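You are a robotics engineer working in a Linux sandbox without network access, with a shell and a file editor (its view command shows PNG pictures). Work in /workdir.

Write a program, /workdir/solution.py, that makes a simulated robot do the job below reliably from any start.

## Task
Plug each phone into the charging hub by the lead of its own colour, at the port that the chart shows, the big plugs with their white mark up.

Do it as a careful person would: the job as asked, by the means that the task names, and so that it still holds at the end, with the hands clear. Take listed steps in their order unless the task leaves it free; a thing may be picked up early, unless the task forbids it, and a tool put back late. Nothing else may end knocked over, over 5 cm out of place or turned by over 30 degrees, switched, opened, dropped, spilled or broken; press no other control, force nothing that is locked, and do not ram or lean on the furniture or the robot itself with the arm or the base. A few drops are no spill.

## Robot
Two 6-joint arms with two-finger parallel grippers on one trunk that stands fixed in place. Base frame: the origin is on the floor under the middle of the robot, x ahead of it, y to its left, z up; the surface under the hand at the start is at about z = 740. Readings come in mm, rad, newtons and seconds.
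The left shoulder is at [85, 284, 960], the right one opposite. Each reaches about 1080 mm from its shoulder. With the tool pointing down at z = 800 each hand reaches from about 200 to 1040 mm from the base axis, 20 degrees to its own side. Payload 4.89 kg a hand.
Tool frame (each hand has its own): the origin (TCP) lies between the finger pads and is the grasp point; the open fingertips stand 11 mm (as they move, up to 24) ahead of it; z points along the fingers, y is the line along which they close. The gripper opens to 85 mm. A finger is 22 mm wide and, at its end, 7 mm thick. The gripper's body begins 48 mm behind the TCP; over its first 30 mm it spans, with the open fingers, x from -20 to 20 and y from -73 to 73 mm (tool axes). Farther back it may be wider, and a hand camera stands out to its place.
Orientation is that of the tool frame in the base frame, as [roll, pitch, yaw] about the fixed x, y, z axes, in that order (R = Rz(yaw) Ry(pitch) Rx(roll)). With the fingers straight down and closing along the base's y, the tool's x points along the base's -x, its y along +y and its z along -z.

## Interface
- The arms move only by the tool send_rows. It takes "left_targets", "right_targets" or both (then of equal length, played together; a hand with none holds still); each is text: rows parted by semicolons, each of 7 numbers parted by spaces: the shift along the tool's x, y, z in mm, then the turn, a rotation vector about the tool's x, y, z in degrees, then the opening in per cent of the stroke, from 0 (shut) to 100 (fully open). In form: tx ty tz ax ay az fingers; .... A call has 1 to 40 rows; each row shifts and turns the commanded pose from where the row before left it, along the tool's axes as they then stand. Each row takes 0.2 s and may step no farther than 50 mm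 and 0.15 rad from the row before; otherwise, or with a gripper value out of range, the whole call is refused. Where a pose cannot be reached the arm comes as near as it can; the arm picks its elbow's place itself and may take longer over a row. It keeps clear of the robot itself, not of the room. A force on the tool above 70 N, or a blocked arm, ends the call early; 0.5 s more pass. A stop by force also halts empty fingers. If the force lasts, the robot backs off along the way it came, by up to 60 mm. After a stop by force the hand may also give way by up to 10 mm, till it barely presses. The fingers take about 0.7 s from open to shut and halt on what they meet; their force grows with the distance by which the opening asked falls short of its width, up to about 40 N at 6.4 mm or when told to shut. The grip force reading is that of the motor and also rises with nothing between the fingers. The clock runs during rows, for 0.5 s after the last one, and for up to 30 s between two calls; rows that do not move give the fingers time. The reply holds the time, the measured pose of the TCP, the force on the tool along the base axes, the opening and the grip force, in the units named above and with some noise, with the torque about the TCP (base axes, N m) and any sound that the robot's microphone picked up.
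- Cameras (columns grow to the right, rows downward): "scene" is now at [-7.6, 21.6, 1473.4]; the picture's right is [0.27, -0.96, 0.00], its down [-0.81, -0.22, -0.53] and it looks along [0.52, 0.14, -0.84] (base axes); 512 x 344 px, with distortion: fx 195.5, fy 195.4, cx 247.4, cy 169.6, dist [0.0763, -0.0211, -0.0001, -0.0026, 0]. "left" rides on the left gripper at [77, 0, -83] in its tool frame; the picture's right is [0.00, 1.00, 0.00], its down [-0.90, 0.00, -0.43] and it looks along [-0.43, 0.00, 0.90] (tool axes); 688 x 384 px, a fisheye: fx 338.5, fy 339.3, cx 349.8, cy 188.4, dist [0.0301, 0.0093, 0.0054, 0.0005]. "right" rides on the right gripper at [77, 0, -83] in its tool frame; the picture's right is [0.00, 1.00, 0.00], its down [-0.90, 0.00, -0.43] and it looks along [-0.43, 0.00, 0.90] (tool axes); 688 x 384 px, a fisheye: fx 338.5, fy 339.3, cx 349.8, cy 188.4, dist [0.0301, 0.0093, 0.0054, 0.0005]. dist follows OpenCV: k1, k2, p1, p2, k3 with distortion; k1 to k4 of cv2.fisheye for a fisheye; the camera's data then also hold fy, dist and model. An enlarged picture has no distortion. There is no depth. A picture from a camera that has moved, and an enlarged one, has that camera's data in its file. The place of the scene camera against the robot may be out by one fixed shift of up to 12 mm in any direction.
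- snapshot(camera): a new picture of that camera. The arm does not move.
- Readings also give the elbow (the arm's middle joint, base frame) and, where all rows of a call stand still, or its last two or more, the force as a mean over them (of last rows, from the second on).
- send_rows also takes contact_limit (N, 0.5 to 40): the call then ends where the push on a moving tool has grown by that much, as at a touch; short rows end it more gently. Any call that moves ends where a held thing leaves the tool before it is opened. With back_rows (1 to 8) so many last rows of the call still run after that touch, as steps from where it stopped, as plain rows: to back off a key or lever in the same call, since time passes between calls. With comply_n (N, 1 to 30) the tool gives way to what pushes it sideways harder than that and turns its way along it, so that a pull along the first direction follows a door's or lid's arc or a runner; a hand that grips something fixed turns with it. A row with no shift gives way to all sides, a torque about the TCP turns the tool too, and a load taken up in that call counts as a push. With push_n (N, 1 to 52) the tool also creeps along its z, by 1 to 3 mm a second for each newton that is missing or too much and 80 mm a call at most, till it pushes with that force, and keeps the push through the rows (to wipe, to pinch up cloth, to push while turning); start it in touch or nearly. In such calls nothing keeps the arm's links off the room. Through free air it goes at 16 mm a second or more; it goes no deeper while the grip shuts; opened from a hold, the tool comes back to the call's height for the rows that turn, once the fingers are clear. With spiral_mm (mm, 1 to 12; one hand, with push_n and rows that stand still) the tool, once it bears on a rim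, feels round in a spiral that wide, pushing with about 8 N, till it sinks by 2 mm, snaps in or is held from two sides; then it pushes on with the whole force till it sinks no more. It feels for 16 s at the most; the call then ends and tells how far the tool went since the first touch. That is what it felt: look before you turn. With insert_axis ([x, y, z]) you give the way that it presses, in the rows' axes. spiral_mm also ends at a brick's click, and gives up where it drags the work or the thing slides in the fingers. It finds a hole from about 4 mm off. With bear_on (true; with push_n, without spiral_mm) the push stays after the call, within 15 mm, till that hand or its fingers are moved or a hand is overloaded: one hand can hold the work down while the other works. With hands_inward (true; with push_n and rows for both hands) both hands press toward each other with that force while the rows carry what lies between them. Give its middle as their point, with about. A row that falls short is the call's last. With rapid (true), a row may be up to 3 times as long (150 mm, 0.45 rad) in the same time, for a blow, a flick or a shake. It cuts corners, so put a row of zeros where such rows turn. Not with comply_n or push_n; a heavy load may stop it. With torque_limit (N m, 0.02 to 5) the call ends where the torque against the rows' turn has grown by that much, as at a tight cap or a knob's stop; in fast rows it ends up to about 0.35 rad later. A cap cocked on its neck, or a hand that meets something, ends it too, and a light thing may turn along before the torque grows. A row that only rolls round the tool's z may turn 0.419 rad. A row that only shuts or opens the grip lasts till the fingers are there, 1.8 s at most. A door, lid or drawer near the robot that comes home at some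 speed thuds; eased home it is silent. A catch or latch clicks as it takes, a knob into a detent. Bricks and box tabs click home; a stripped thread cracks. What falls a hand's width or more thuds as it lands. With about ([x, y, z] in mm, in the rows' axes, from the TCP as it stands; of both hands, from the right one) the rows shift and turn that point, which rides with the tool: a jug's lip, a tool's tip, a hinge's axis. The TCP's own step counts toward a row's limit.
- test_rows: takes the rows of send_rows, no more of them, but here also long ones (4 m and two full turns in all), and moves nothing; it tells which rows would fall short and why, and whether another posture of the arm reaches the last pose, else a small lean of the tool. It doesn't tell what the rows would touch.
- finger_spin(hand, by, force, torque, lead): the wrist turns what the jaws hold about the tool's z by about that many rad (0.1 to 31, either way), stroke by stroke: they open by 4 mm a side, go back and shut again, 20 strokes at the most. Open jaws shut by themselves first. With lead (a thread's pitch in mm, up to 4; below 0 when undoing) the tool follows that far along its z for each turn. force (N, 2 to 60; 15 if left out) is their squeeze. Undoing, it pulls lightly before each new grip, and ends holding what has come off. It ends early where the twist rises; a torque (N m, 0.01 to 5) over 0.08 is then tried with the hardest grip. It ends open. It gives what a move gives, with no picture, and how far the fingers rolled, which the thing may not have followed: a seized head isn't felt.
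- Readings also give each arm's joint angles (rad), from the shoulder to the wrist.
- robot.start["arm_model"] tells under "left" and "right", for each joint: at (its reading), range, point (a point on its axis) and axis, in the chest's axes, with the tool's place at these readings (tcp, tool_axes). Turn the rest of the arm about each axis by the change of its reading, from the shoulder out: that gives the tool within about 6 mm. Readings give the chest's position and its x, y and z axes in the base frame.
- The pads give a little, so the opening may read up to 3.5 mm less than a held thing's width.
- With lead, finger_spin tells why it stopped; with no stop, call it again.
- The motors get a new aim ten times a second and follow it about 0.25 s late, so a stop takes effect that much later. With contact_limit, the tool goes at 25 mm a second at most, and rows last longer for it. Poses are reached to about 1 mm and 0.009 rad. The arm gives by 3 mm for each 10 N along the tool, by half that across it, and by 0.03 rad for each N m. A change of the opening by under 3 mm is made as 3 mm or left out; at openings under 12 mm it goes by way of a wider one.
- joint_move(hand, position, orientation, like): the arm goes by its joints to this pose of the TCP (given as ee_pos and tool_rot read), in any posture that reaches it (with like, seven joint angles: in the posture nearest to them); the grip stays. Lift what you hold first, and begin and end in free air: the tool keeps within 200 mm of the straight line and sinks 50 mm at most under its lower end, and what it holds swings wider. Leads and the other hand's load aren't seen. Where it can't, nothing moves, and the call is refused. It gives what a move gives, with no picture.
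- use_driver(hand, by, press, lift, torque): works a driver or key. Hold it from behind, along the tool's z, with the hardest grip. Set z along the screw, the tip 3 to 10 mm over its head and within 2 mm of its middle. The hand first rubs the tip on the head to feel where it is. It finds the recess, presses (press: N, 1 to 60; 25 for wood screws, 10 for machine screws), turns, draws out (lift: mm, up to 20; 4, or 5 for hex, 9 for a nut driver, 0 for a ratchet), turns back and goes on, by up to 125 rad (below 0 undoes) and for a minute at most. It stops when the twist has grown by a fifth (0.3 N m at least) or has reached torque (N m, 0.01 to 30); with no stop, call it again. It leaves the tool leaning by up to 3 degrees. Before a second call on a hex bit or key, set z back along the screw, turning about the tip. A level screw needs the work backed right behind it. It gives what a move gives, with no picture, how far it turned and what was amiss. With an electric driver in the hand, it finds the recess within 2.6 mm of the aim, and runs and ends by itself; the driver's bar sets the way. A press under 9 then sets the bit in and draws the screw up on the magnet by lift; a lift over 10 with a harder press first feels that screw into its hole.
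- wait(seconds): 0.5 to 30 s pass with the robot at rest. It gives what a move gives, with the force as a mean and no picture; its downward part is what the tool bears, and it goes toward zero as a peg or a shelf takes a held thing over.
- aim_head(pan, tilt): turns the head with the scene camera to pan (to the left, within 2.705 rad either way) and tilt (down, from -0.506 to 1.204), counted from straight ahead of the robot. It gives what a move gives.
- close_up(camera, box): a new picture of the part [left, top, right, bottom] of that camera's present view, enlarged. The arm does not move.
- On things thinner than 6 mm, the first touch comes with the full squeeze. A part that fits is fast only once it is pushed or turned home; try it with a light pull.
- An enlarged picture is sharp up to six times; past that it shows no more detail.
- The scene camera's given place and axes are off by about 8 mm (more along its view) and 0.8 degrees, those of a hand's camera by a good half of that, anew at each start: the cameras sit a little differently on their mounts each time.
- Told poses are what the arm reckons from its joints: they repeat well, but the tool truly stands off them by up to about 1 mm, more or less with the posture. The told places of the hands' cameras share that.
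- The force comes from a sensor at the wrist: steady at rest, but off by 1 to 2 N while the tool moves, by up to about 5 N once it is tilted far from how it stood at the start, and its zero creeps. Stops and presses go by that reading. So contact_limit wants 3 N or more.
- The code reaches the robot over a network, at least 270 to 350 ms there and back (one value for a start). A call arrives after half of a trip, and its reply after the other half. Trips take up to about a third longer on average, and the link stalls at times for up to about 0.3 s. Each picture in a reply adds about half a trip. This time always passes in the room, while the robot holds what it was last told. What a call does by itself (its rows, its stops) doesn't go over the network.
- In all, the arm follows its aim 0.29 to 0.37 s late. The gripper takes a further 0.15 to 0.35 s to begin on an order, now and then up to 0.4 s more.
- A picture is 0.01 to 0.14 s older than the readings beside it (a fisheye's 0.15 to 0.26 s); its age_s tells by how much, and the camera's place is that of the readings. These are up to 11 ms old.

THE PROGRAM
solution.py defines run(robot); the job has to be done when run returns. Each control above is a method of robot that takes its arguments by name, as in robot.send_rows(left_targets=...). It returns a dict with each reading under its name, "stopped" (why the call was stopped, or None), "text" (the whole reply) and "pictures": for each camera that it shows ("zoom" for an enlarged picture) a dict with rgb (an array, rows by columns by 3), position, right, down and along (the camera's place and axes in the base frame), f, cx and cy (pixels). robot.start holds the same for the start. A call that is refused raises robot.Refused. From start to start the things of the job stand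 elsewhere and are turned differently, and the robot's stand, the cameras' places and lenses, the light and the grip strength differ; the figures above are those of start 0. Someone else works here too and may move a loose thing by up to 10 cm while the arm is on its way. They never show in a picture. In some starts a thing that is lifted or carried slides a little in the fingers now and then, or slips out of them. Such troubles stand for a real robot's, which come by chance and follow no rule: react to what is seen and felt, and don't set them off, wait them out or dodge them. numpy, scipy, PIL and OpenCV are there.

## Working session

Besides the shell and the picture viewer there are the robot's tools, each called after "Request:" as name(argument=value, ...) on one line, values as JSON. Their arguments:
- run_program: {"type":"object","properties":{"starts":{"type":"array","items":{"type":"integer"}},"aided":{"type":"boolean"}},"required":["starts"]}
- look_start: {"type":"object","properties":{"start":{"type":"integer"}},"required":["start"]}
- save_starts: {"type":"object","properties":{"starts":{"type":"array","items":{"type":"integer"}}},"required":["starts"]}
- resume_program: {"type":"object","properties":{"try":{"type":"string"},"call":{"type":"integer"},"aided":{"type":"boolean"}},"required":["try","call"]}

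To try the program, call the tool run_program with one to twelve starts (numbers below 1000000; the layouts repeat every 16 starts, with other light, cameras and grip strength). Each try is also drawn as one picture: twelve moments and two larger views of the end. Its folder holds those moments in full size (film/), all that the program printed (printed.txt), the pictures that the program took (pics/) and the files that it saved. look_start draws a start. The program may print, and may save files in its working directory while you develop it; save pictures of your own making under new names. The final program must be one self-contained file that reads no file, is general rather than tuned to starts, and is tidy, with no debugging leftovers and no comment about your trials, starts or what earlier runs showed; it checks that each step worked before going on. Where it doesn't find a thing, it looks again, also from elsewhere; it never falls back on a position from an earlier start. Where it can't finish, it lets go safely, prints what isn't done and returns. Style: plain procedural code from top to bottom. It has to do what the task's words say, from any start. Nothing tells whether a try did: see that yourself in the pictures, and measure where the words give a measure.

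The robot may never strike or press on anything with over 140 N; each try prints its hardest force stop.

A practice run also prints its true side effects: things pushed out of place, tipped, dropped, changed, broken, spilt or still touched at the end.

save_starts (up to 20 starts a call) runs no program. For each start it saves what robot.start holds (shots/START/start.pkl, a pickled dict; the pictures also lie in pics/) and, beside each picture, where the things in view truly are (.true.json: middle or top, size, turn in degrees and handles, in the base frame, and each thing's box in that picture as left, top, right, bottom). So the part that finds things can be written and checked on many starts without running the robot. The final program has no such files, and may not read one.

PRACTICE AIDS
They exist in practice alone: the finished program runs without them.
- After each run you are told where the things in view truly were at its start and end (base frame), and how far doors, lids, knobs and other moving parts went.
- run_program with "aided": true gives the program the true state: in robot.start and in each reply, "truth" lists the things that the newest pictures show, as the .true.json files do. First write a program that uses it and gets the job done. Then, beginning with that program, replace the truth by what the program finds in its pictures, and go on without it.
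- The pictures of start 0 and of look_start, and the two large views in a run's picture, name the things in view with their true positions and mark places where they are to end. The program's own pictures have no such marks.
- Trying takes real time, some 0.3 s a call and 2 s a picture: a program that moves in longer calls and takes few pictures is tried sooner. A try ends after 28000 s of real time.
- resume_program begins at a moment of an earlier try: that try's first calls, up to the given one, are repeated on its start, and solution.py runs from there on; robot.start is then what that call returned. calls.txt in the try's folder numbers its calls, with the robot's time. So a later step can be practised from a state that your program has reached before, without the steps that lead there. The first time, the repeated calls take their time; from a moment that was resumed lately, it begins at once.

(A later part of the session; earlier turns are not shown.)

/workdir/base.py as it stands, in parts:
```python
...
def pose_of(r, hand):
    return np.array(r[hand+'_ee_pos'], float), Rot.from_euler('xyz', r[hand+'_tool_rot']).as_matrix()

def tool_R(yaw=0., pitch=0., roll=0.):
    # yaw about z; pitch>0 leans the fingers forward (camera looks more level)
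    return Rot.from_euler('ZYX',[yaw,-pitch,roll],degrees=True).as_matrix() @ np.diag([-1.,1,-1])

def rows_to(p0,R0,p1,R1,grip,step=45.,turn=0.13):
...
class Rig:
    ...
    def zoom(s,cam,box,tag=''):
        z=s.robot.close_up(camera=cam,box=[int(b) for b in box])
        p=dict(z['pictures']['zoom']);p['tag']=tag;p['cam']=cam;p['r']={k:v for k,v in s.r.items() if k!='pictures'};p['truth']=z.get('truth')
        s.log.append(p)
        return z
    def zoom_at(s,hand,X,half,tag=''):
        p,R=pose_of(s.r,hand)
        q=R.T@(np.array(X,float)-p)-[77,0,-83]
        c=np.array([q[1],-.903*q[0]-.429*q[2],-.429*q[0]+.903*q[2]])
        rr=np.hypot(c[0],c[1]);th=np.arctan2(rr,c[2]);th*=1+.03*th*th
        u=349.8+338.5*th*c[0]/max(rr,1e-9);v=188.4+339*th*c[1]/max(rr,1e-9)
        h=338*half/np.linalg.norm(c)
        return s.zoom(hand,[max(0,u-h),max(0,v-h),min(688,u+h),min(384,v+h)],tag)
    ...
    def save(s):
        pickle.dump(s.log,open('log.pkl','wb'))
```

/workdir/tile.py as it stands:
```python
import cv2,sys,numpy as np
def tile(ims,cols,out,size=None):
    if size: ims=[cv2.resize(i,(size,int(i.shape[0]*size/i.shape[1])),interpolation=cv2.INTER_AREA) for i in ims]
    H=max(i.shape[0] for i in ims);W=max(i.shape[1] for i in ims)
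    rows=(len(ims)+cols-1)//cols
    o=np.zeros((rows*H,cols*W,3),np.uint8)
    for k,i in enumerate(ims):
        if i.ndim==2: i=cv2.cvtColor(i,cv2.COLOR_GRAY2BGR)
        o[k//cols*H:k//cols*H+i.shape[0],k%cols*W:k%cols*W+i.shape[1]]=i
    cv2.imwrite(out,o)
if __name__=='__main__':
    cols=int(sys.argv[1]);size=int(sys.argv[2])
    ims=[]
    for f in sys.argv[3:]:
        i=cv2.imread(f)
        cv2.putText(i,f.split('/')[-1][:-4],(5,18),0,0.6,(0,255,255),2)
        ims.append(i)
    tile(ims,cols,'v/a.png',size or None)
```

View /workdir/v/a.png

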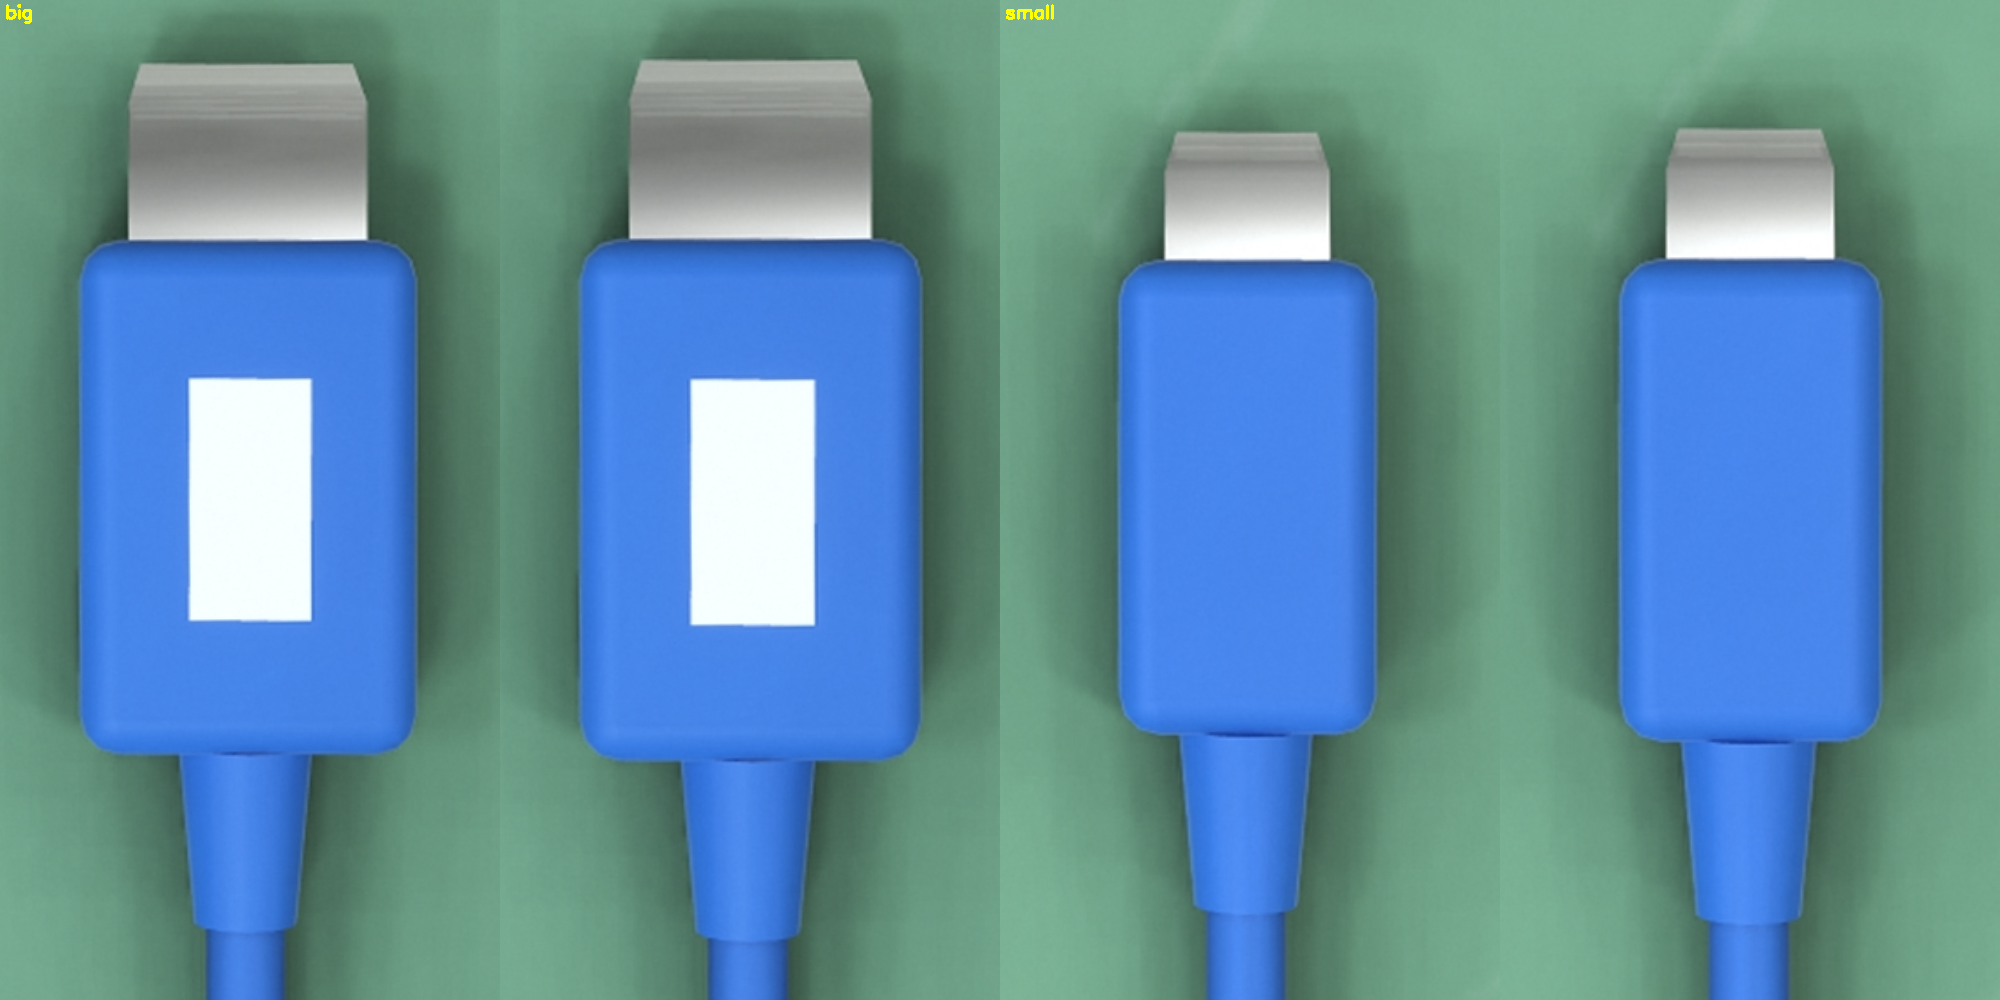

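```bash
cd /workdir; cat > base2.py <<'E'
class Rig2(Rig):
    def __init__(s,robot):
        Rig.__init__(s,robot); s.cmd={h:pose_of(s.r,h) for h in ('left','right')}
    def go(s,hand,p,R,grip=None,still=2,step=45.,**kw):
        if grip is not None: s.grip[hand]=grip
        g=s.grip[hand]
        p0,R0=s.cmd[hand];p=np.array(p,float)
        rows=rows_to(p0,R0,p,R,g,step)+['0 0 0 0 0 0 %.1f'%g]*still
        t=time.time()
        s.r=r=s.robot.send_rows(**{hand+'_targets':';'.join(rows)},**kw)
        pm,Rm=pose_of(r,hand)
        s.cmd[hand]=(p,R) if not r['stopped'] else (pm,R)
        print('go',np.round(p,1),'err',np.round(pm-p,1),np.round(Rot.from_matrix(Rm@R.T).as_rotvec()*1000),'F',r.get(hand+'_mean force',r[hand+'_ft_force']),'M',r[hand+'_moment'],'w',r[hand+'_width'],r['stopped'],[l for l in r['text'].split('\n') if 'sound' in l or 'click' in l or 'hear' in l],r['time'])
        return r
E
cat base.py base2.py > solution.py; cat >> solution.py <<'E'
def run(robot):
    g=Rig2(robot)
    h='left'
    R=tool_R()
    g.go(h,[560,300,830],R,grip=35)
    p=np.array([560,300,830.])
    for d in ([0,0,0],[0,0,0],[0,.5,0],[0,.5,0],[0,.5,0],[0,-.5,0],[0,-.5,0],[0,-.5,0],[0,0,.5],[0,0,.5],[0,0,-.5],[0,0,-.5],[0,0,-.5],[3,0,0],[3,0,0],[3,0,0],[-3,0,0],[-3,0,0],[30,0,0],[0,0,0],[-30,0,0],[0,0,0],[0,30,0],[0,0,0]):
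        p=p+d;g.go(h,p,R)
    g.go(h,[537.9,330.5,800],tool_R(29))
    g.go(h,[537.9,330.5,764.7],tool_R(29),step=15)
    g.go(h,[537.9,330.5,764.7],tool_R(29),grip=0,still=7)
    g.go(h,[537.9,330.5,800],tool_R(29),step=15)
    g.go(h,[600,250,791.2],R,step=20)
    g.zoom_at(h,[612,250,770],30)
    for dy,dz in ((0,0),(1,0),(-1,0),(0,1),(0,-1),(1.6,0),(-1.6,0),(0,1.6),(0,-1.6),(0,2.5)):
        print('offset',dy,dz)
        g.go(h,[607,250+dy,791.2+dz],R)
        g.go(h,[621,250+dy,791.2+dz],R,step=1.5,still=3)
        g.go(h,[600,250+dy,791.2+dz],R,step=3)
    g.zoom_at(h,[612,250,770],30)
    g.save()
E
```

```text
(no output)
```

Request:
run_program(starts=[0], aided=true)

```text
start 0: the program ran to its end; ended at 135 s after 62 calls; force stops 0; side effects: ct blue lead b is still touched; picture: runs/005_start0/film.png
truly, at the start (base frame, mm): red lead middle [412.0, 190.0, 744.0]; big red plug middle [515.0, 245.0, 745.0], turned -83.0 degrees; small red plug middle [528.0, 160.0, 745.0], turned -84.0 degrees; yellow lead middle [488.0, -110.0, 742.0]; big yellow plug middle [607.0, -95.0, 744.0], turned -105.0 degrees; small yellow plug middle [583.0, -182.0, 744.0], turned -105.0 degrees; blue lead middle [418.0, 316.0, 742.0]; big blue plug middle [494.0, 409.0, 744.0], turned -61.0 degrees; small blue plug middle [537.0, 330.0, 744.0], turned -61.0 degrees; orange lead middle [467.0, 189.0, 743.0]; big orange plug middle [584.0, 163.0, 744.0], turned -126.0 degrees; small orange plug middle [530.0, 89.0, 744.0], turned -123.0 degrees; purple lead middle [355.0, -21.0, 742.0]; big purple plug middle [442.0, 60.0, 744.0], turned -69.0 degrees; small purple plug middle [474.0, -24.0, 744.0], turned -69.0 degrees
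truly, at the end (base frame, mm): red lead middle [412.0, 190.0, 744.0]; big red plug middle [515.0, 245.0, 745.0], turned -83.0 degrees; small red plug middle [528.0, 160.0, 745.0], turned -84.0 degrees; yellow lead middle [488.0, -110.0, 742.0]; big yellow plug middle [607.0, -95.0, 744.0], turned -105.0 degrees; small yellow plug middle [583.0, -182.0, 744.0], turned -105.0 degrees; blue lead middle [456.0, 280.0, 752.0]; big blue plug middle [496.0, 409.0, 744.0], turned -48.0 degrees; small blue plug middle [599.0, 250.0, 773.0], turned -90.0 degrees; orange lead middle [467.0, 189.0, 743.0]; big orange plug middle [584.0, 163.0, 744.0], turned -126.0 degrees; small orange plug middle [530.0, 89.0, 744.0], turned -123.0 degrees; purple lead middle [355.0, -21.0, 742.0]; big purple plug middle [442.0, 60.0, 744.0], turned -69.0 degrees; small purple plug middle [474.0, -24.0, 744.0], turned -69.0 degrees
.2] err [ 0.3  0.2 -0.4] [-2. -1.  2.] F [-0.09, 0.1, -1.39] M [-0.04, 0.03, 0.02] w 12.8 None ['heard: pop'] 86.3
offset 0 -1
go [607.  250.  790.2] err [ 0.   0.2 -0.5] [-2. -1.  2.] F [0.1, -0.19, -1.18] M [0.0, 0.03, 0.01] w 12.8 None [] 87.9
go [621.  250.  790.2] err [-3.2  0.1  0.9] [-2.  9.  0.] F [-12.69, -1.74, 4.27] M [0.06, 0.15, 0.0] w 12.8 None ['heard: snap'] 91.6
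go [600.  250.  790.2] err [ 0.   0.2 -0.3] [-2. -2.  2.] F [0.49, -0.71, -0.26] M [0.08, 0.12, 0.01] w 12.8 None ['heard: pop'] 94.5
offset 1.6 0
go [607.  251.6 791.2] err [ 0.1  0.3 -0.4] [-2. -2.  2.] F [-0.78, -0.76, -1.13] M [0.1, -0.1, 0.0] w 12.8 None [] 96.1
go [621.  251.6 791.2] err [-9.1  0.2 -0.3] [ 0. 23.  4.] F [-27.26, -0.4, 5.64] M [0.12, 0.29, 0.12] w 12.8 None [] 99.7
go [600.  251.6 791.2] err [ 0.4  0.4 -0.3] [-2. -2.  2.] F [-0.83, -0.28, -1.05] M [0.03, -0.07, 0.02] w 12.8 None [] 102.5
offset -1.6 0
go [607.  248.4 791.2] err [ 0.  -0.1 -0.6] [-2. -2.  2.] F [0.04, -0.65, -1.34] M [0.08, 0.0, 0.02] w 12.8 None [] 104.1
go [621.  248.4 791.2] err [-3.2  1.6  0.1] [4. 8. 4.] F [-12.55, 3.67, 1.85] M [0.18, 0.09, 0.08] w 12.8 None ['heard: snap'] 107.8
go [600.  248.4 791.2] err [-0.1 -0.3 -0.1] [-2. -2.  2.] F [-0.04, -0.07, -1.48] M [-0.02, 0.04, 0.02] w 12.8 None ['heard: pop'] 110.5
offset 0 1.6
go [607.  250.  792.8] err [ 0.1  0.3 -0.2] [-2. -2.  2.] F [-0.02, -0.69, -1.23] M [0.07, -0.01, 0.03] w 12.8 None [] 112.1
go [621.  250.  792.8] err [-2.9  0.  -0.9] [-1.  9.  2.] F [-12.02, 0.16, 0.48] M [0.12, 0.08, 0.01] w 12.8 None ['heard: snap'] 115.8
go [600.  250.  792.8] err [0.8 0.3 0.1] [-2. -2.  2.] F [-0.02, -0.3, -1.11] M [0.06, 0.02, 0.01] w 12.8 None ['heard: pop'] 118.6
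offset 0 -1.6
go [607.  250.  789.6] err [-0.1  0.1 -0.3] [-2. -2.  2.] F [0.34, -1.02, -1.32] M [0.15, 0.06, 0.01] w 12.8 None [] 120.2
go [621.  250.  789.6] err [-8.9  0.3 -0.1] [ 2. 24. -0.] F [-27.63, 1.58, 5.88] M [0.16, 0.44, 0.02] w 12.8 None [] 123.9
go [600.  250.  789.6] err [ 0.6  0.3 -0.5] [-2. -2.  2.] F [0.03, -0.3, -1.16] M [0.05, 0.0, 0.02] w 12.8 None [] 126.7
offset 0 2.5
go [607.  250.  793.7] err [ 0.2 -0.2 -0.1] [-2. -2.  2.] F [-0.61, -0.92, -1.46] M [0.14, -0.09, 0.02] w 12.8 None [] 128.3
go [621.  250.  793.7] err [-2.9  0.  -1.1] [-2.  9.  1.] F [-11.73, -0.64, -1.39] M [0.15, 0.09, 0.01] w 12.8 None ['heard: snap'] 131.9
go [600.  250.  793.7] err [ 0.1  0.3 -0.3] [-2. -2.  2.] F [0.21, -0.68, -0.8] M [0.13, 0.06, 0.02] w 12.8 None ['heard: pop'] 134.8
```

```bash
cd /workdir; cat runs/005_start0/printed.txt; f=(runs/005_start0/pics/*zoom.png); python3 tile.py 2 0 ${f[@]}
```

```text
go [560. 300. 830.] err [0.3 0.  0. ] [-0. -1. -0.] F [0.0, -0.74, -1.09] M [0.03, -0.11, 0.02] w 29.6 None [] 2.3
go [560. 300. 830.] err [0.3 0.1 0.1] [-0. -1. -0.] F [-0.76, -0.29, -0.42] M [0.04, -0.08, 0.02] w 29.6 None [] 4.0
go [560. 300. 830.] err [0.3 0.1 0.1] [-0. -1. -0.] F [-0.79, -0.3, -0.42] M [0.05, -0.09, 0.02] w 29.6 None [] 5.6
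go [560.  300.5 830. ] err [ 0.3 -0.4  0.1] [-0. -1. -0.] F [-0.8, -0.31, -0.4] M [0.04, -0.09, 0.02] w 29.6 None [] 7.2
go [560. 301. 830.] err [ 0.  -0.1  0.3] [-0. -1.  2.] F [-0.14, -0.52, -0.66] M [0.09, -0.03, 0.02] w 29.6 None [] 8.8
go [560.  301.5 830. ] err [ 0.  -0.6  0.3] [-0. -1.  2.] F [-0.17, -0.56, -0.66] M [0.1, -0.03, 0.02] w 29.6 None [] 10.4
go [560. 301. 830.] err [ 0.  -0.1  0.3] [-0. -1.  2.] F [-0.16, -0.57, -0.64] M [0.12, -0.02, 0.02] w 29.6 None [] 12.0
go [560.  300.5 830. ] err [0.  0.4 0.3] [-0. -1.  2.] F [-0.15, -0.61, -0.66] M [0.09, -0.04, 0.02] w 29.6 None [] 13.6
go [560. 300. 830.] err [0.4 0.1 0. ] [-0. -1.  2.] F [-0.38, -0.49, -0.43] M [0.06, -0.06, 0.01] w 29.6 None [] 15.3
go [560.  300.  830.5] err [ 0.4  0.1 -0.5] [-0. -1.  2.] F [-0.38, -0.43, -0.43] M [0.05, -0.07, 0.01] w 29.6 None [] 16.9
go [560. 300. 831.] err [0.3 0.1 0.2] [-0. -1.  2.] F [-0.29, -0.48, -0.78] M [0.09, -0.02, 0.01] w 29.6 None [] 18.5
go [560.  300.  830.5] err [ 0.2  0.4 -0.5] [-0. -1.  2.] F [-0.43, -0.73, -0.99] M [0.13, -0.11, 0.01] w 29.6 None [] 20.1
go [560. 300. 830.] err [0.2 0.4 0.1] [-0. -1.  2.] F [-0.55, -0.79, -0.99] M [0.1, -0.05, 0.01] w 29.6 None [] 21.7
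go [560.  300.  829.5] err [ 0.3  0.4 -0.3] [-0. -1.  2.] F [-0.72, -0.29, -0.6] M [0.05, -0.12, 0.02] w 29.6 None [] 23.4
go [563.  300.  829.5] err [0.3 0.1 0. ] [-0. -1.  2.] F [-0.13, -0.63, -0.15] M [0.03, -0.03, 0.01] w 29.6 None [] 25.1
go [566.  300.  829.5] err [-0.2 -0.2  0.2] [-0. -1.  2.] F [-0.5, -0.15, -0.97] M [0.02, -0.13, 0.01] w 29.6 None [] 26.8
go [569.  300.  829.5] err [-0.3  0.6  0.2] [-0. -1.  2.] F [-0.74, -0.93, -0.15] M [0.12, -0.16, 0.02] w 29.6 None [] 28.4
go [566.  300.  829.5] err [-0.1 -0.2  0.1] [-0. -1.  2.] F [-0.64, -0.13, -0.35] M [-0.01, -0.12, 0.01] w 29.6 None [] 30.0
go [563.  300.  829.5] err [0.6 0.2 0.1] [-0. -1.  2.] F [-0.6, -0.33, -0.53] M [0.02, -0.1, 0.03] w 29.6 None [] 31.6
go [593.  300.  829.5] err [ 0.   0.3 -0.6] [-0.  0. -0.] F [0.25, -0.52, -0.76] M [0.05, -0.04, 0.02] w 29.6 None [] 33.2
go [593.  300.  829.5] err [ 0.   0.3 -0.5] [-0. -1. -0.] F [-0.31, -0.56, -0.79] M [0.04, -0.02, 0.01] w 29.6 None [] 34.9
go [563.  300.  829.5] err [ 0.   0.  -0.1] [-0. -1.  2.] F [-0.56, -0.42, -0.74] M [0.04, -0.06, 0.02] w 29.6 None [] 36.5
go [563.  300.  829.5] err [ 0.   0.2 -0.2] [-0. -1.  2.] F [-0.45, -0.5, -0.52] M [0.07, -0.06, 0.01] w 29.6 None [] 38.1
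go [563.  330.  829.5] err [-0.2  0.3 -0.3] [-0. -1.  2.] F [-0.45, -0.43, -0.75] M [0.15, -0.02, 0.01] w 29.6 None [] 39.8
go [563.  330.  829.5] err [-0.2  0.3 -0.3] [-0. -1.  2.] F [-0.17, -1.07, -0.6] M [0.18, -0.01, 0.01] w 29.6 None [] 41.4
go [537.9 330.5 800. ] err [0.  0.5 0.4] [ 0.  0. -1.] F [-0.04, -0.4, -0.22] M [0.02, -0.01, 0.02] w 29.6 None [] 43.6
go [537.9 330.5 764.7] err [-0.7  0.3 -0.1] [ 1.  0. -2.] F [-0.13, 0.24, -0.88] M [-0.1, -0.06, 0.02] w 29.6 None [] 45.7
go [537.9 330.5 764.7] err [-0.7  0.3 -0.1] [ 1.  0. -2.] F [-0.3, 0.33, -0.78] M [-0.02, -0.05, 0.03] w 12.8 None [] 48.9
go [537.9 330.5 800. ] err [-0.2  0.3  0.5] [ 1.  0. -2.] F [-0.5, -0.44, -0.95] M [0.08, -0.08, 0.01] w 12.8 None [] 50.9
go [600.  250.  791.2] err [ 0.1  0.1 -0.5] [-4. -4.  2.] F [-0.16, -0.17, -0.53] M [0.01, -0.05, 0.01] w 12.8 None [] 53.5
offset 0 0
go [607.  250.  791.2] err [-0.1  0.  -0.5] [-4. -2.  2.] F [-0.12, -0.66, -0.64] M [0.08, -0.01, 0.01] w 12.8 None [] 55.7
go [621.  250.  791.2] err [-3.4 -0.3  0.6] [-1.  9. -1.] F [-13.35, 0.73, 4.3] M [-0.03, 0.19, 0.01] w 12.8 None ['heard: snap'] 59.3
go [600.  250.  791.2] err [0.6 0.2 0. ] [-2. -2.  2.] F [-0.35, 0.12, -0.9] M [0.0, -0.02, 0.0] w 12.8 None ['heard: pop'] 62.1
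offset 1 0
go [607.  251.  791.2] err [ 0.1  0.2 -0.3] [-2. -2.  2.] F [-0.65, -0.62, -0.43] M [0.03, -0.08, 0.02] w 12.8 None [] 63.8
go [621.  251.  791.2] err [-3.2 -0.7  0.8] [-4.  7.  1.] F [-11.81, -2.15, 4.25] M [-0.05, 0.14, 0.02] w 12.8 None ['heard: snap'] 67.4
go [600.  251.  791.2] err [0.3 0.  0. ] [-2. -2.  2.] F [0.13, -0.58, -1.21] M [0.09, 0.05, 0.03] w 12.8 None ['heard: pop'] 70.3
offset -1 0
go [607.  249.  791.2] err [ 0.   0.4 -0.9] [-2. -2.  2.] F [-0.92, -0.41, -0.26] M [0.07, -0.14, 0.01] w 12.8 None [] 71.9
go [621.  249.  791.2] err [-3.3  0.8  0.5] [-0.  7.  2.] F [-11.85, 1.87, 3.42] M [-0.07, 0.17, 0.0] w 12.8 None ['heard: snap'] 75.5
go [600.  249.  791.2] err [ 0.   0.1 -0.2] [-2. -2.  2.] F [0.27, -0.63, -1.12] M [0.07, 0.09, 0.01] w 12.8 None ['heard: pop'] 78.3
offset 0 1
go [607.  250.  792.2] err [ 0.1 -0.3 -0.2] [-2. -2.  2.] F [-0.23, -0.15, -1.59] M [0.01, -0.06, 0.01] w 12.8 None [] 79.9
go [621.  250.  792.2] err [-3.1  0.1 -0.3] [-2.  9.  2.] F [-12.55, -0.13, 0.6] M [-0.03, 0.01, 0.01] w 12.8 None ['heard: snap'] 83.5
go [600.  250.  792.2] err [ 0.3  0.2 -0.4] [-2. -1.  2.] F [-0.09, 0.1, -1.39] M [-0.04, 0.03, 0.02] w 12.8 None ['heard: pop'] 86.3
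offset 0 -1
go [607.  250.  790.2] err [ 0.   0.2 -0.5] [-2. -1.  2.] F [0.1, -0.19, -1.18] M [0.0, 0.03, 0.01] w 12.8 None [] 87.9
go [621.  250.  790.2] err [-3.2  0.1  0.9] [-2.  9.  0.] F [-12.69, -1.74, 4.27] M [0.06, 0.15, 0.0] w 12.8 None ['heard: snap'] 91.6
go [600.  250.  790.2] err [ 0.   0.2 -0.3] [-2. -2.  2.] F [0.49, -0.71, -0.26] M [0.08, 0.12, 0.01] w 12.8 None ['heard: pop'] 94.5
offset 1.6 0
go [607.  251.6 791.2] err [ 0.1  0.3 -0.4] [-2. -2.  2.] F [-0.78, -0.76, -1.13] M [0.1, -0.1, 0.0] w 12.8 None [] 96.1
go [621.  251.6 791.2] err [-9.1  0.2 -0.3] [ 0. 23.  4.] F [-27.26, -0.4, 5.64] M [0.12, 0.29, 0.12] w 12.8 None [] 99.7
go [600.  251.6 791.2] err [ 0.4  0.4 -0.3] [-2. -2.  2.] F [-0.83, -0.28, -1.05] M [0.03, -0.07, 0.02] w 12.8 None [] 102.5
offset -1.6 0
go [607.  248.4 791.2] err [ 0.  -0.1 -0.6] [-2. -2.  2.] F [0.04, -0.65, -1.34] M [0.08, 0.0, 0.02] w 12.8 None [] 104.1
go [621.  248.4 791.2] err [-3.2  1.6  0.1] [4. 8. 4.] F [-12.55, 3.67, 1.85] M [0.18, 0.09, 0.08] w 12.8 None ['heard: snap'] 107.8
go [600.  248.4 791.2] err [-0.1 -0.3 -0.1] [-2. -2.  2.] F [-0.04, -0.07, -1.48] M [-0.02, 0.04, 0.02] w 12.8 None ['heard: pop'] 110.5
offset 0 1.6
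go [607.  250.  792.8] err [ 0.1  0.3 -0.2] [-2. -2.  2.] F [-0.02, -0.69, -1.23] M [0.07, -0.01, 0.03] w 12.8 None [] 112.1
go [621.  250.  792.8] err [-2.9  0.  -0.9] [-1.  9.  2.] F [-12.02, 0.16, 0.48] M [0.12, 0.08, 0.01] w 12.8 None ['heard: snap'] 115.8
go [600.  250.  792.8] err [0.8 0.3 0.1] [-2. -2.  2.] F [-0.02, -0.3, -1.11] M [0.06, 0.02, 0.01] w 12.8 None ['heard: pop'] 118.6
offset 0 -1.6
go [607.  250.  789.6] err [-0.1  0.1 -0.3] [-2. -2.  2.] F [0.34, -1.02, -1.32] M [0.15, 0.06, 0.01] w 12.8 None [] 120.2
go [621.  250.  789.6] err [-8.9  0.3 -0.1] [ 2. 24. -0.] F [-27.63, 1.58, 5.88] M [0.16, 0.44, 0.02] w 12.8 None [] 123.9
go [600.  250.  789.6] err [ 0.6  0.3 -0.5] [-2. -2.  2.] F [0.03, -0.3, -1.16] M [0.05, 0.0, 0.02] w 12.8 None [] 126.7
offset 0 2.5
go [607.  250.  793.7] err [ 0.2 -0.2 -0.1] [-2. -2.  2.] F [-0.61, -0.92, -1.46] M [0.14, -0.09, 0.02] w 12.8 None [] 128.3
go [621.  250.  793.7] err [-2.9  0.  -1.1] [-2.  9.  1.] F [-11.73, -0.64, -1.39] M [0.15, 0.09, 0.01] w 12.8 None ['heard: snap'] 131.9
go [600.  250.  793.7] err [ 0.1  0.3 -0.3] [-2. -2.  2.] F [0.21, -0.68, -0.8] M [0.13, 0.06, 0.02] w 12.8 None ['heard: pop'] 134.8
```

```bash
cd /workdir; cat base.py base2.py > solution.py; cat >> solution.py <<'E'
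def run(robot):
    g=Rig2(robot)
    t=time.time();print('wall',t)
    g.go('left',[430,480,1060],tool_R())
    g.go('right',[430,-480,1060],tool_R())
    g.r=robot.aim_head(pan=0,tilt=0.9)
    p=robot.snapshot(camera='scene')['pictures']['scene'];p=dict(p);p['tag']='scene0';g.log.append(p)
    f=p['f'];cx=p['cx'];cy=p['cy']
    g.zoom('scene',[cx-.62*f,cy-.5*f,cx+.62*f,cy+.35*f],'scene1')
    g.zoom('scene',[cx-.32*f,cy-.5*f,cx+.32*f,cy-.06*f],'scene2')
    for h,y in (('left',60),('right',-60)):
        R=tool_R(0,-15)
        g.go(h,np.array([440,y,1190])-R@[77,0,-83],R)
        for c in (170,344,520):
            g.zoom(h,[c-125,5,c+125,255],'survey')
        R=tool_R(0,0)
        g.go(h,np.array([540,y,1070])-R@[77,0,-83],R)
        g.zoom(h,[100,5,600,255],'row')
        g.go(h,[430,y*8,1060],tool_R())
    print('wall',time.time())
    g.save()
E
```

```text
(no output)
```

Request:
run_program(starts=[1,2,3,6,7,9], aided=true)

```text
start 1: the program ran to its end; ended at 30 s after 20 calls; force stops 0; side effects: none; picture: runs/006_start1/film.png
truly, at the start (base frame, mm): red lead middle [406.0, 53.0, 742.0]; big red plug middle [523.0, 75.0, 744.0], turned -102.0 degrees; small red plug middle [505.0, -13.0, 744.0], turned -102.0 degrees; yellow lead middle [342.0, -385.0, 742.0]; big yellow plug middle [453.0, -340.0, 744.0], turned -90.0 degrees; small yellow plug middle [452.0, -430.0, 744.0], turned -90.0 degrees; blue lead middle [325.0, 180.0, 742.0]; big blue plug middle [428.0, 240.0, 744.0], turned -82.0 degrees; small blue plug middle [440.0, 151.0, 744.0], turned -82.0 degrees; orange lead middle [382.0, -59.0, 742.0]; big orange plug middle [501.0, -59.0, 744.0], turned -112.0 degrees; small orange plug middle [467.0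, -143.0, 744.0], turned -112.0 degrees; purple lead middle [394.0, -239.0, 742.0]; big purple plug middle [508.0, -201.0, 744.0], turned -94.0 degrees; small purple plug middle [501.0, -291.0, 744.0], turned -94.0 degrees; cable packet middle [585.0, -722.0, 750.0], turned -2.0 degrees
truly, at the end (base frame, mm): red lead middle [406.0, 53.0, 742.0]; big red plug middle [523.0, 75.0, 744.0], turned -102.0 degrees; small red plug middle [505.0, -13.0, 744.0], turned -102.0 degrees; yellow lead middle [342.0, -385.0, 742.0]; big yellow plug middle [453.0, -340.0, 744.0], turned -90.0 degrees; small yellow plug middle [452.0, -430.0, 744.0], turned -90.0 degrees; blue lead middle [325.0, 180.0, 742.0]; big blue plug middle [428.0, 240.0, 744.0], turned -82.0 degrees; small blue plug middle [440.0, 151.0, 744.0], turned -82.0 degrees; orange lead middle [382.0, -59.0, 742.0]; big orange plug middle [501.0, -59.0, 744.0], turned -112.0 degrees; small orange plug middle [467.0, -143.0, 744.0], turned -112.0 degrees; purple lead middle [394.0, -239.0, 742.0]; big purple plug middle [508.0, -201.0, 744.0], turned -94.0 degrees; small purple plug middle [501.0, -291.0, 744.0], turned -94.0 degrees; boxed phone middle [435.0, -717.0, 748.0], turned 0.0 degrees
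wall 1798423755.5435326
go [ 430.  480. 1060.] err [-0.7  0.  -0.1] [-2.  0. -0.] F [-0.42, 0.3, -0.03] M [0.04, 0.03, 0.01] w 85.1 None [] 3.1
go [ 430. -480. 1060.] err [-0.5  0.4 -0.1] [-2. -2.  2.] F [-1.23, -0.51, 0.14] M [0.0, -0.04, -0.01] w 85.1 None [] 5.3
go [ 492.9   60.  1089.9] err [-0.4 -0.2  0.2] [ 3. -4. -5.] F [-0.69, -0.62, 0.77] M [-0.1, -0.15, 0.04] w 85.1 None [] 11.5
go [617.  60. 987.] err [0.1 0.1 0.6] [ 2.  2. -4.] F [0.79, -0.05, 0.14] M [-0.05, 0.05, 0.02] w 85.1 None [] 15.0
go [ 430.  480. 1060.] err [-1.   0.3 -0.2] [ 2.  2. -4.] F [-0.43, 0.66, 0.17] M [0.0, 0.05, 0.01] w 85.1 None [] 19.1
go [ 492.9  -60.  1089.9] err [-0.7 -0.6 -0.8] [-2. -2. -1.] F [-1.07, 0.84, 0.58] M [0.05, -0.13, -0.03] w 85.1 None [] 22.5
go [617. -60. 987.] err [-0.3 -0.4  0. ] [-4.  2. -4.] F [0.58, 0.01, 0.17] M [0.01, -0.1, 0.0] w 85.1 None [] 26.1
go [ 430. -480. 1060.] err [-0.6 -0.3 -0.6] [-2. -2. -4.] F [-1.05, -0.93, 0.2] M [0.01, -0.05, -0.01] w 85.1 None [] 30.2
wall 1798423781.79275

start 2: the program ran to its end; ended at 30 s after 20 calls; force stops 0; side effects: none; picture: runs/006_start2/film.png
truly, at the start (base frame, mm): red lead middle [428.0, 98.0, 742.0]; big red plug middle [545.0, 124.0, 744.0], turned -99.0 degrees; small red plug middle [530.0, 36.0, 744.0], turned -99.0 degrees; yellow lead middle [409.0, -285.0, 743.0]; big yellow plug middle [525.0, -311.0, 745.0], turned -124.0 degrees; small yellow plug middle [474.0, -385.0, 744.0], turned -124.0 degrees; blue lead middle [382.0, 290.0, 742.0]; big blue plug middle [499.0, 264.0, 744.0], turned -125.0 degrees; small blue plug middle [447.0, 190.0, 744.0], turned -125.0 degrees; orange lead middle [382.0, -113.0, 742.0]; big orange plug middle [444.0, -11.0,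 744.0], turned -53.0 degrees; small orange plug middle [498.0, -83.0, 744.0], turned -53.0 degrees; purple lead middle [420.0, -258.0, 744.0]; big purple plug middle [506.0, -177.0, 744.0], turned -70.0 degrees; small purple plug middle [541.0, -261.0, 744.0], turned -69.0 degrees
truly, at the end (base frame, mm): red lead middle [428.0, 98.0, 742.0]; big red plug middle [545.0, 124.0, 744.0], turned -99.0 degrees; small red plug middle [530.0, 36.0, 744.0], turned -99.0 degrees; yellow lead middle [409.0, -285.0, 743.0]; big yellow plug middle [525.0, -311.0, 745.0], turned -124.0 degrees; small yellow plug middle [474.0, -385.0, 744.0], turned -124.0 degrees; blue lead middle [382.0, 290.0, 742.0]; big blue plug middle [499.0, 264.0, 744.0], turned -125.0 degrees; small blue plug middle [447.0, 190.0, 744.0], turned -125.0 degrees; orange lead middle [382.0, -113.0, 742.0]; big orange plug middle [444.0, -11.0, 744.0], turned -53.0 degrees; small orange plug middle [498.0, -83.0, 744.0], turned -53.0 degrees; purple lead middle [420.0, -258.0, 744.0]; big purple plug middle [506.0, -177.0, 744.0], turned -70.0 degrees; small purple plug middle [541.0, -261.0, 744.0], turned -69.0 degrees; boxed phone middle [435.0, -667.0, 748.0], turned 0.0 degrees
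wall 1798423738.8769424
go [ 430.  480. 1060.] err [0.4 0.  0.2] [ 0. -2.  2.] F [-0.2, 0.81, -0.07] M [-0.01, -0.02, -0.01] w 85.1 None [] 2.6
go [ 430. -480. 1060.] err [ 0.  -0.3  0.3] [-0. -0.  1.] F [-0.73, -0.39, -0.05] M [-0.01, 0.02, 0.0] w 85.1 None [] 5.2
go [ 492.9   60.  1089.9] err [-0.4 -0.2 -0.2] [-2.  0. -3.] F [0.34, -0.44, 0.78] M [-0.05, 0.02, -0.02] w 85.1 None [] 11.3
go [617.  60. 987.] err [-0.2 -0.3  0.3] [ 2.  2. -5.] F [0.61, -0.14, -0.13] M [-0.02, -0.08, 0.0] w 85.1 None [] 14.9
go [ 430.  480. 1060.] err [-0.5 -0.4  0. ] [ 2.  2. -5.] F [-0.79, 0.62, 0.24] M [0.04, -0.04, -0.01] w 85.1 None [] 18.9
go [ 492.9  -60.  1089.9] err [-0.2  0.1  0.2] [-3.  0. -3.] F [0.2, 0.54, 0.07] M [-0.02, 0.02, 0.0] w 85.1 None [] 22.2
go [617. -60. 987.] err [ 0.3 -0.9  0.5] [-2.  2. -4.] F [0.62, 0.27, 0.35] M [-0.02, -0.07, 0.0] w 85.1 None [] 25.8
go [ 430. -480. 1060.] err [-0.6 -0.3 -0.2] [ 1.  2. -4.] F [-0.26, -0.65, 0.21] M [-0.06, 0.08, 0.0] w 85.1 None [] 29.8
wall 1798423765.3551354

start 3: the program ran to its end; ended at 32 s after 20 calls; force stops 0; side effects: none; picture: runs/006_start3/film.png
truly, at the start (base frame, mm): red lead middle [293.0, 137.0, 742.0]; big red plug middle [407.0, 172.0, 744.0], turned -95.0 degrees; small red plug middle [399.0, 82.0, 744.0], turned -95.0 degrees; yellow lead middle [293.0, -168.0, 744.0]; big yellow plug middle [411.0, -144.0, 744.0], turned -100.0 degrees; small yellow plug middle [394.0, -232.0, 744.0], turned -101.0 degrees; blue lead middle [383.0, 250.0, 742.0]; big blue plug middle [494.0, 295.0, 744.0], turned -90.0 degrees; small blue plug middle [493.0, 205.0, 744.0], turned -90.0 degrees; orange lead middle [345.0, 38.0, 742.0]; big orange plug middle [467.0, 61.0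, 744.0], turned -107.0 degrees; small orange plug middle [440.0, -25.0, 744.0], turned -107.0 degrees; purple lead middle [354.0, -131.0, 742.0]; big purple plug middle [467.0, -91.0, 744.0], turned -93.0 degrees; small purple plug middle [462.0, -181.0, 744.0], turned -93.0 degrees
truly, at the end (base frame, mm): red lead middle [293.0, 137.0, 742.0]; big red plug middle [407.0, 172.0, 744.0], turned -95.0 degrees; small red plug middle [399.0, 82.0, 744.0], turned -95.0 degrees; yellow lead middle [293.0, -168.0, 744.0]; big yellow plug middle [411.0, -144.0, 744.0], turned -100.0 degrees; small yellow plug middle [394.0, -232.0, 744.0], turned -101.0 degrees; blue lead middle [383.0, 250.0, 742.0]; big blue plug middle [494.0, 295.0, 744.0], turned -90.0 degrees; small blue plug middle [493.0, 205.0, 744.0], turned -90.0 degrees; orange lead middle [345.0, 38.0, 742.0]; big orange plug middle [467.0, 61.0, 744.0], turned -107.0 degrees; small orange plug middle [440.0, -25.0, 744.0], turned -107.0 degrees; purple lead middle [354.0, -131.0, 742.0]; big purple plug middle [467.0, -91.0, 744.0], turned -93.0 degrees; small purple plug middle [462.0, -181.0, 744.0], turned -93.0 degrees; boxed phone middle [385.0, -617.0, 748.0], turned 0.0 degrees
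wall 1798423755.651164
go [ 430.  480. 1060.] err [-0.5  0.   0.2] [-2. -0.  1.] F [0.0, 0.83, -0.21] M [0.0, 0.04, -0.01] w 85.2 None [] 2.6
go [ 430. -480. 1060.] err [-0.2  0.1 -0.1] [-0. -0.  1.] F [-0.41, 0.0, -0.19] M [-0.17, -0.02, 0.0] w 85.2 None [] 5.2
go [ 492.9   60.  1089.9] err [-0.6 -0.4 -0.2] [ 3. -2.  3.] F [0.08, -0.25, -0.25] M [-0.05, 0.06, 0.02] w 85.2 None [] 11.8
go [617.  60. 987.] err [-0.8 -0.2 -0.4] [2. 4. 4.] F [0.56, -0.04, -0.27] M [-0.01, 0.02, 0.0] w 85.2 None [] 15.7
go [ 430.  480. 1060.] err [-0.4  0.  -1.3] [2. 4. 4.] F [-0.29, 0.57, -0.22] M [0.02, 0.01, -0.01] w 85.2 None [] 19.9
go [ 492.9  -60.  1089.9] err [ 0.1  0.2 -0.4] [-1. -2.  1.] F [0.08, 0.9, -0.49] M [-0.03, 0.03, -0.01] w 85.2 None [] 23.3
go [617. -60. 987.] err [0.1 0.2 0.2] [-2.  2. -2.] F [0.04, 0.24, -0.26] M [0.02, -0.07, 0.0] w 85.2 None [] 27.2
go [ 430. -480. 1060.] err [-1.1  0.6 -0.4] [-2.  2. -2.] F [-0.76, -0.05, -0.11] M [-0.04, -0.01, 0.0] w 85.2 None [] 31.5
wall 1798423782.679732

start 6: the program ran to its end; ended at 32 s after 20 calls; force stops 0; side effects: none; picture: runs/006_start6/film.png
truly, at the start (base frame, mm): red lead middle [346.0, 28.0, 742.0]; big red plug middle [455.0, 77.0, 744.0], turned -88.0 degrees; small red plug middle [458.0, -13.0, 744.0], turned -88.0 degrees; yellow lead middle [378.0, -443.0, 742.0]; big yellow plug middle [482.0, -384.0, 744.0], turned -82.0 degrees; small yellow plug middle [494.0, -473.0, 744.0], turned -82.0 degrees; blue lead middle [404.0, 228.0, 742.0]; big blue plug middle [523.0, 241.0, 744.0], turned -106.0 degrees; small blue plug middle [498.0, 155.0, 744.0], turned -106.0 degrees; orange lead middle [343.0, -67.0, 742.0]; big orange plug middle [472.0, -46.0, 744.0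], turned -93.0 degrees; small orange plug middle [433.0, -120.0, 744.0], turned -94.0 degrees; purple lead middle [381.0, -185.0, 742.0]; big purple plug middle [499.0, -207.0, 744.0], turned -119.0 degrees; small purple plug middle [449.0, -282.0, 744.0], turned -123.0 degrees
truly, at the end (base frame, mm): red lead middle [346.0, 28.0, 742.0]; big red plug middle [455.0, 77.0, 744.0], turned -88.0 degrees; small red plug middle [458.0, -13.0, 744.0], turned -88.0 degrees; yellow lead middle [378.0, -443.0, 742.0]; big yellow plug middle [482.0, -384.0, 744.0], turned -82.0 degrees; small yellow plug middle [494.0, -473.0, 744.0], turned -82.0 degrees; blue lead middle [404.0, 228.0, 742.0]; big blue plug middle [523.0, 241.0, 744.0], turned -106.0 degrees; small blue plug middle [498.0, 155.0, 744.0], turned -106.0 degrees; orange lead middle [343.0, -67.0, 742.0]; big orange plug middle [472.0, -46.0, 744.0], turned -93.0 degrees; small orange plug middle [433.0, -120.0, 744.0], turned -94.0 degrees; purple lead middle [381.0, -185.0, 742.0]; big purple plug middle [499.0, -207.0, 744.0], turned -119.0 degrees; small purple plug middle [449.0, -282.0, 744.0], turned -123.0 degrees; boxed phone middle [435.0, -717.0, 748.0], turned 0.0 degrees
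wall 1798423738.857713
go [ 430.  480. 1060.] err [-0.6 -0.9  0.1] [-2. -0.  2.] F [-0.49, 0.72, 0.32] M [-0.01, -0.04, -0.01] w 85.0 None [] 3.0
go [ 430. -480. 1060.] err [-0.9  0.2 -0.2] [ 1. -0. -1.] F [-0.43, -0.48, 0.01] M [0.08, 0.08, 0.0] w 85.0 None [] 5.5
go [ 492.9   60.  1089.9] err [-0.7 -0.9 -0.3] [-0.  2. -3.] F [0.89, 0.56, 0.67] M [-0.18, 0.15, 0.07] w 85.0 None [] 12.5
go [617.  60. 987.] err [-1.  -0.7  0.3] [ 2.  5. -4.] F [0.44, 0.07, 0.14] M [0.01, -0.08, 0.0] w 85.0 None [] 16.4
go [ 430.  480. 1060.] err [-1.  -0.8 -0.7] [ 1.  2. -4.] F [-0.26, 0.43, 0.12] M [0.05, 0.07, -0.01] w 85.0 None [] 20.6
go [ 492.9  -60.  1089.9] err [-1.2  0.1 -0.3] [-3. -2.  5.] F [-0.53, 0.44, -0.12] M [0.07, -0.06, -0.03] w 85.0 None [] 24.0
go [617. -60. 987.] err [-0.8 -0.7  0.1] [-2.  4.  4.] F [0.67, 0.08, -0.2] M [-0.05, 0.02, 0.0] w 85.0 None [] 27.9
go [ 430. -480. 1060.] err [-0.7 -0.1 -0.5] [-2.  4.  4.] F [-0.49, -0.65, 0.03] M [0.0, 0.06, -0.02] w 85.0 None [] 32.1
wall 1798423767.0315511

start 7: the program ran to its end; ended at 32 s after 20 calls; force stops 0; side effects: none; picture: runs/006_start7/film.png
truly, at the start (base frame, mm): red lead middle [354.0, 238.0, 742.0]; big red plug middle [472.0, 216.0, 744.0], turned -123.0 degrees; small red plug middle [423.0, 140.0, 744.0], turned -123.0 degrees; yellow lead middle [284.0, -120.0, 739.0]; big yellow plug middle [393.0, -70.0, 744.0], turned -88.0 degrees; small yellow plug middle [395.0, -164.0, 745.0], turned -88.0 degrees; blue lead middle [414.0, 294.0, 742.0]; big blue plug middle [497.0, 324.0, 744.0], turned -66.0 degrees; small blue plug middle [534.0, 242.0, 744.0], turned -66.0 degrees; orange lead middle [379.0, 91.0, 742.0]; big orange plug middle [502.0, 108.0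, 744.0], turned -110.0 degrees; small orange plug middle [472.0, 23.0, 744.0], turned -110.0 degrees; purple lead middle [430.0, -178.0, 742.0]; big purple plug middle [529.0, -111.0, 744.0], turned -78.0 degrees; small purple plug middle [547.0, -199.0, 744.0], turned -78.0 degrees
truly, at the end (base frame, mm): red lead middle [354.0, 238.0, 742.0]; big red plug middle [472.0, 216.0, 744.0], turned -123.0 degrees; small red plug middle [423.0, 140.0, 744.0], turned -123.0 degrees; yellow lead middle [284.0, -120.0, 739.0]; big yellow plug middle [393.0, -70.0, 744.0], turned -88.0 degrees; small yellow plug middle [395.0, -164.0, 745.0], turned -88.0 degrees; blue lead middle [414.0, 294.0, 742.0]; big blue plug middle [497.0, 324.0, 744.0], turned -66.0 degrees; small blue plug middle [534.0, 242.0, 744.0], turned -66.0 degrees; orange lead middle [379.0, 91.0, 742.0]; big orange plug middle [502.0, 108.0, 744.0], turned -110.0 degrees; small orange plug middle [472.0, 23.0, 744.0], turned -110.0 degrees; purple lead middle [430.0, -178.0, 742.0]; big purple plug middle [529.0, -111.0, 744.0], turned -78.0 degrees; small purple plug middle [547.0, -199.0, 744.0], turned -78.0 degrees; boxed phone middle [435.0, -567.0, 748.0], turned 0.0 degrees
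wall 1798423738.8764045
go [ 430.  480. 1060.] err [ 0.3 -0.6 -0.1] [ 1. -0. -1.] F [-0.35, 0.96, 0.42] M [0.02, 0.0, -0.01] w 85.1 None [] 2.3
go [ 430. -480. 1060.] err [ 0.3 -0.5 -0.7] [-1.  0. -1.] F [-0.52, -0.11, -0.3] M [-0.13, 0.02, 0.02] w 85.1 None [] 5.2
go [ 492.9   60.  1089.9] err [-0.1 -0.4  0.3] [-2. -2.  2.] F [0.65, -0.34, 0.3] M [-0.01, 0.15, 0.04] w 85.1 None [] 11.8
go [617.  60. 987.] err [ 0.1 -0.1  0.1] [2. 2. 0.] F [0.72, 0.73, 0.11] M [-0.18, -0.09, 0.0] w 85.1 None [] 15.9
go [ 430.  480. 1060.] err [-1.2  0.3 -0.4] [-1. -2.  1.] F [-0.34, 0.87, 0.43] M [-0.06, 0.03, -0.02] w 85.1 None [] 20.2
go [ 492.9  -60.  1089.9] err [-0.6 -0.6 -0.4] [-2.  2. -1.] F [-0.18, 1.39, -0.87] M [-0.1, -0.03, 0.02] w 85.1 None [] 23.6
go [617. -60. 987.] err [-0.1 -0.7 -0.3] [ 4. -0. -2.] F [0.38, 0.87, -0.15] M [-0.12, -0.03, 0.0] w 85.1 None [] 27.6
go [ 430. -480. 1060.] err [-0.4 -0.8 -0.6] [ 4. -2. -4.] F [-0.69, 0.26, -0.5] M [-0.16, -0.03, -0.02] w 85.1 None [] 31.8
wall 1798423766.3033106

start 9: the program ran to its end; ended at 31 s after 20 calls; force stops 0; side effects: none; picture: runs/006_start9/film.png
truly, at the start (base frame, mm): red lead middle [292.0, 158.0, 742.0]; big red plug middle [409.0, 185.0, 744.0], turned -99.0 degrees; small red plug middle [394.0, 96.0, 744.0], turned -99.0 degrees; yellow lead middle [306.0, -171.0, 744.0]; big yellow plug middle [416.0, -141.0, 744.0], turned -103.0 degrees; small yellow plug middle [413.0, -236.0, 744.0], turned -101.0 degrees; blue lead middle [381.0, 307.0, 742.0]; big blue plug middle [479.0, 376.0, 744.0], turned -77.0 degrees; small blue plug middle [498.0, 288.0, 744.0], turned -77.0 degrees; orange lead middle [370.0, 115.0, 743.0]; big orange plug middle [486.0, 146.0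, 744.0], turned -97.0 degrees; small orange plug middle [475.0, 57.0, 744.0], turned -97.0 degrees; purple lead middle [271.0, -76.0, 742.0]; big purple plug middle [387.0, -71.0, 744.0], turned -110.0 degrees; small purple plug middle [359.0, -164.0, 744.0], turned -112.0 degrees
truly, at the end (base frame, mm): red lead middle [292.0, 158.0, 742.0]; big red plug middle [409.0, 185.0, 744.0], turned -99.0 degrees; small red plug middle [394.0, 96.0, 744.0], turned -99.0 degrees; yellow lead middle [306.0, -171.0, 744.0]; big yellow plug middle [416.0, -141.0, 744.0], turned -103.0 degrees; small yellow plug middle [413.0, -236.0, 744.0], turned -101.0 degrees; blue lead middle [381.0, 307.0, 742.0]; big blue plug middle [479.0, 376.0, 744.0], turned -77.0 degrees; small blue plug middle [498.0, 288.0, 744.0], turned -77.0 degrees; orange lead middle [370.0, 115.0, 743.0]; big orange plug middle [486.0, 146.0, 744.0], turned -97.0 degrees; small orange plug middle [475.0, 57.0, 744.0], turned -97.0 degrees; purple lead middle [271.0, -76.0, 742.0]; big purple plug middle [387.0, -71.0, 744.0], turned -110.0 degrees; small purple plug middle [359.0, -164.0, 744.0], turned -112.0 degrees; boxed phone middle [385.0, -617.0, 748.0], turned 0.0 degrees
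wall 1798423738.8549228
go [ 430.  480. 1060.] err [0.1 0.3 0.1] [-0. -0.  1.] F [-0.65, 0.36, 0.02] M [0.09, -0.02, -0.01] w 85.3 None [] 2.6
go [ 430. -480. 1060.] err [-0.5  0.  -0.4] [1. 0. 1.] F [-0.47, -0.65, 0.22] M [-0.02, 0.01, 0.0] w 85.3 None [] 5.4
go [ 492.9   60.  1089.9] err [-0.2  0.  -0.2] [ 2. -2.  3.] F [0.48, -0.64, -0.06] M [0.03, 0.14, 0.0] w 85.3 None [] 11.9
go [617.  60. 987.] err [-0.1  0.5  0.4] [2. 3. 4.] F [0.53, -0.08, -0.14] M [-0.02, -0.05, 0.0] w 85.3 None [] 15.8
go [ 430.  480. 1060.] err [-0.2  0.  -0.5] [-2. -0.  4.] F [-0.68, 0.59, 0.25] M [0.04, -0.03, 0.01] w 85.3 None [] 19.9
go [ 492.9  -60.  1089.9] err [-0.9  0.2  0. ] [ 2. -1. -4.] F [-0.77, 0.83, 0.67] M [0.03, -0.14, 0.0] w 85.3 None [] 23.2
go [617. -60. 987.] err [-0.4 -0.5  0.6] [-2.  2.  4.] F [0.63, 0.06, 0.01] M [-0.03, -0.01, -0.02] w 85.3 None [] 27.0
go [ 430. -480. 1060.] err [-0.8 -0.1 -0.4] [-2.  2.  4.] F [-0.46, -0.5, 0.14] M [-0.05, 0.02, 0.0] w 85.3 None [] 31.1
wall 1798423766.7905867
```

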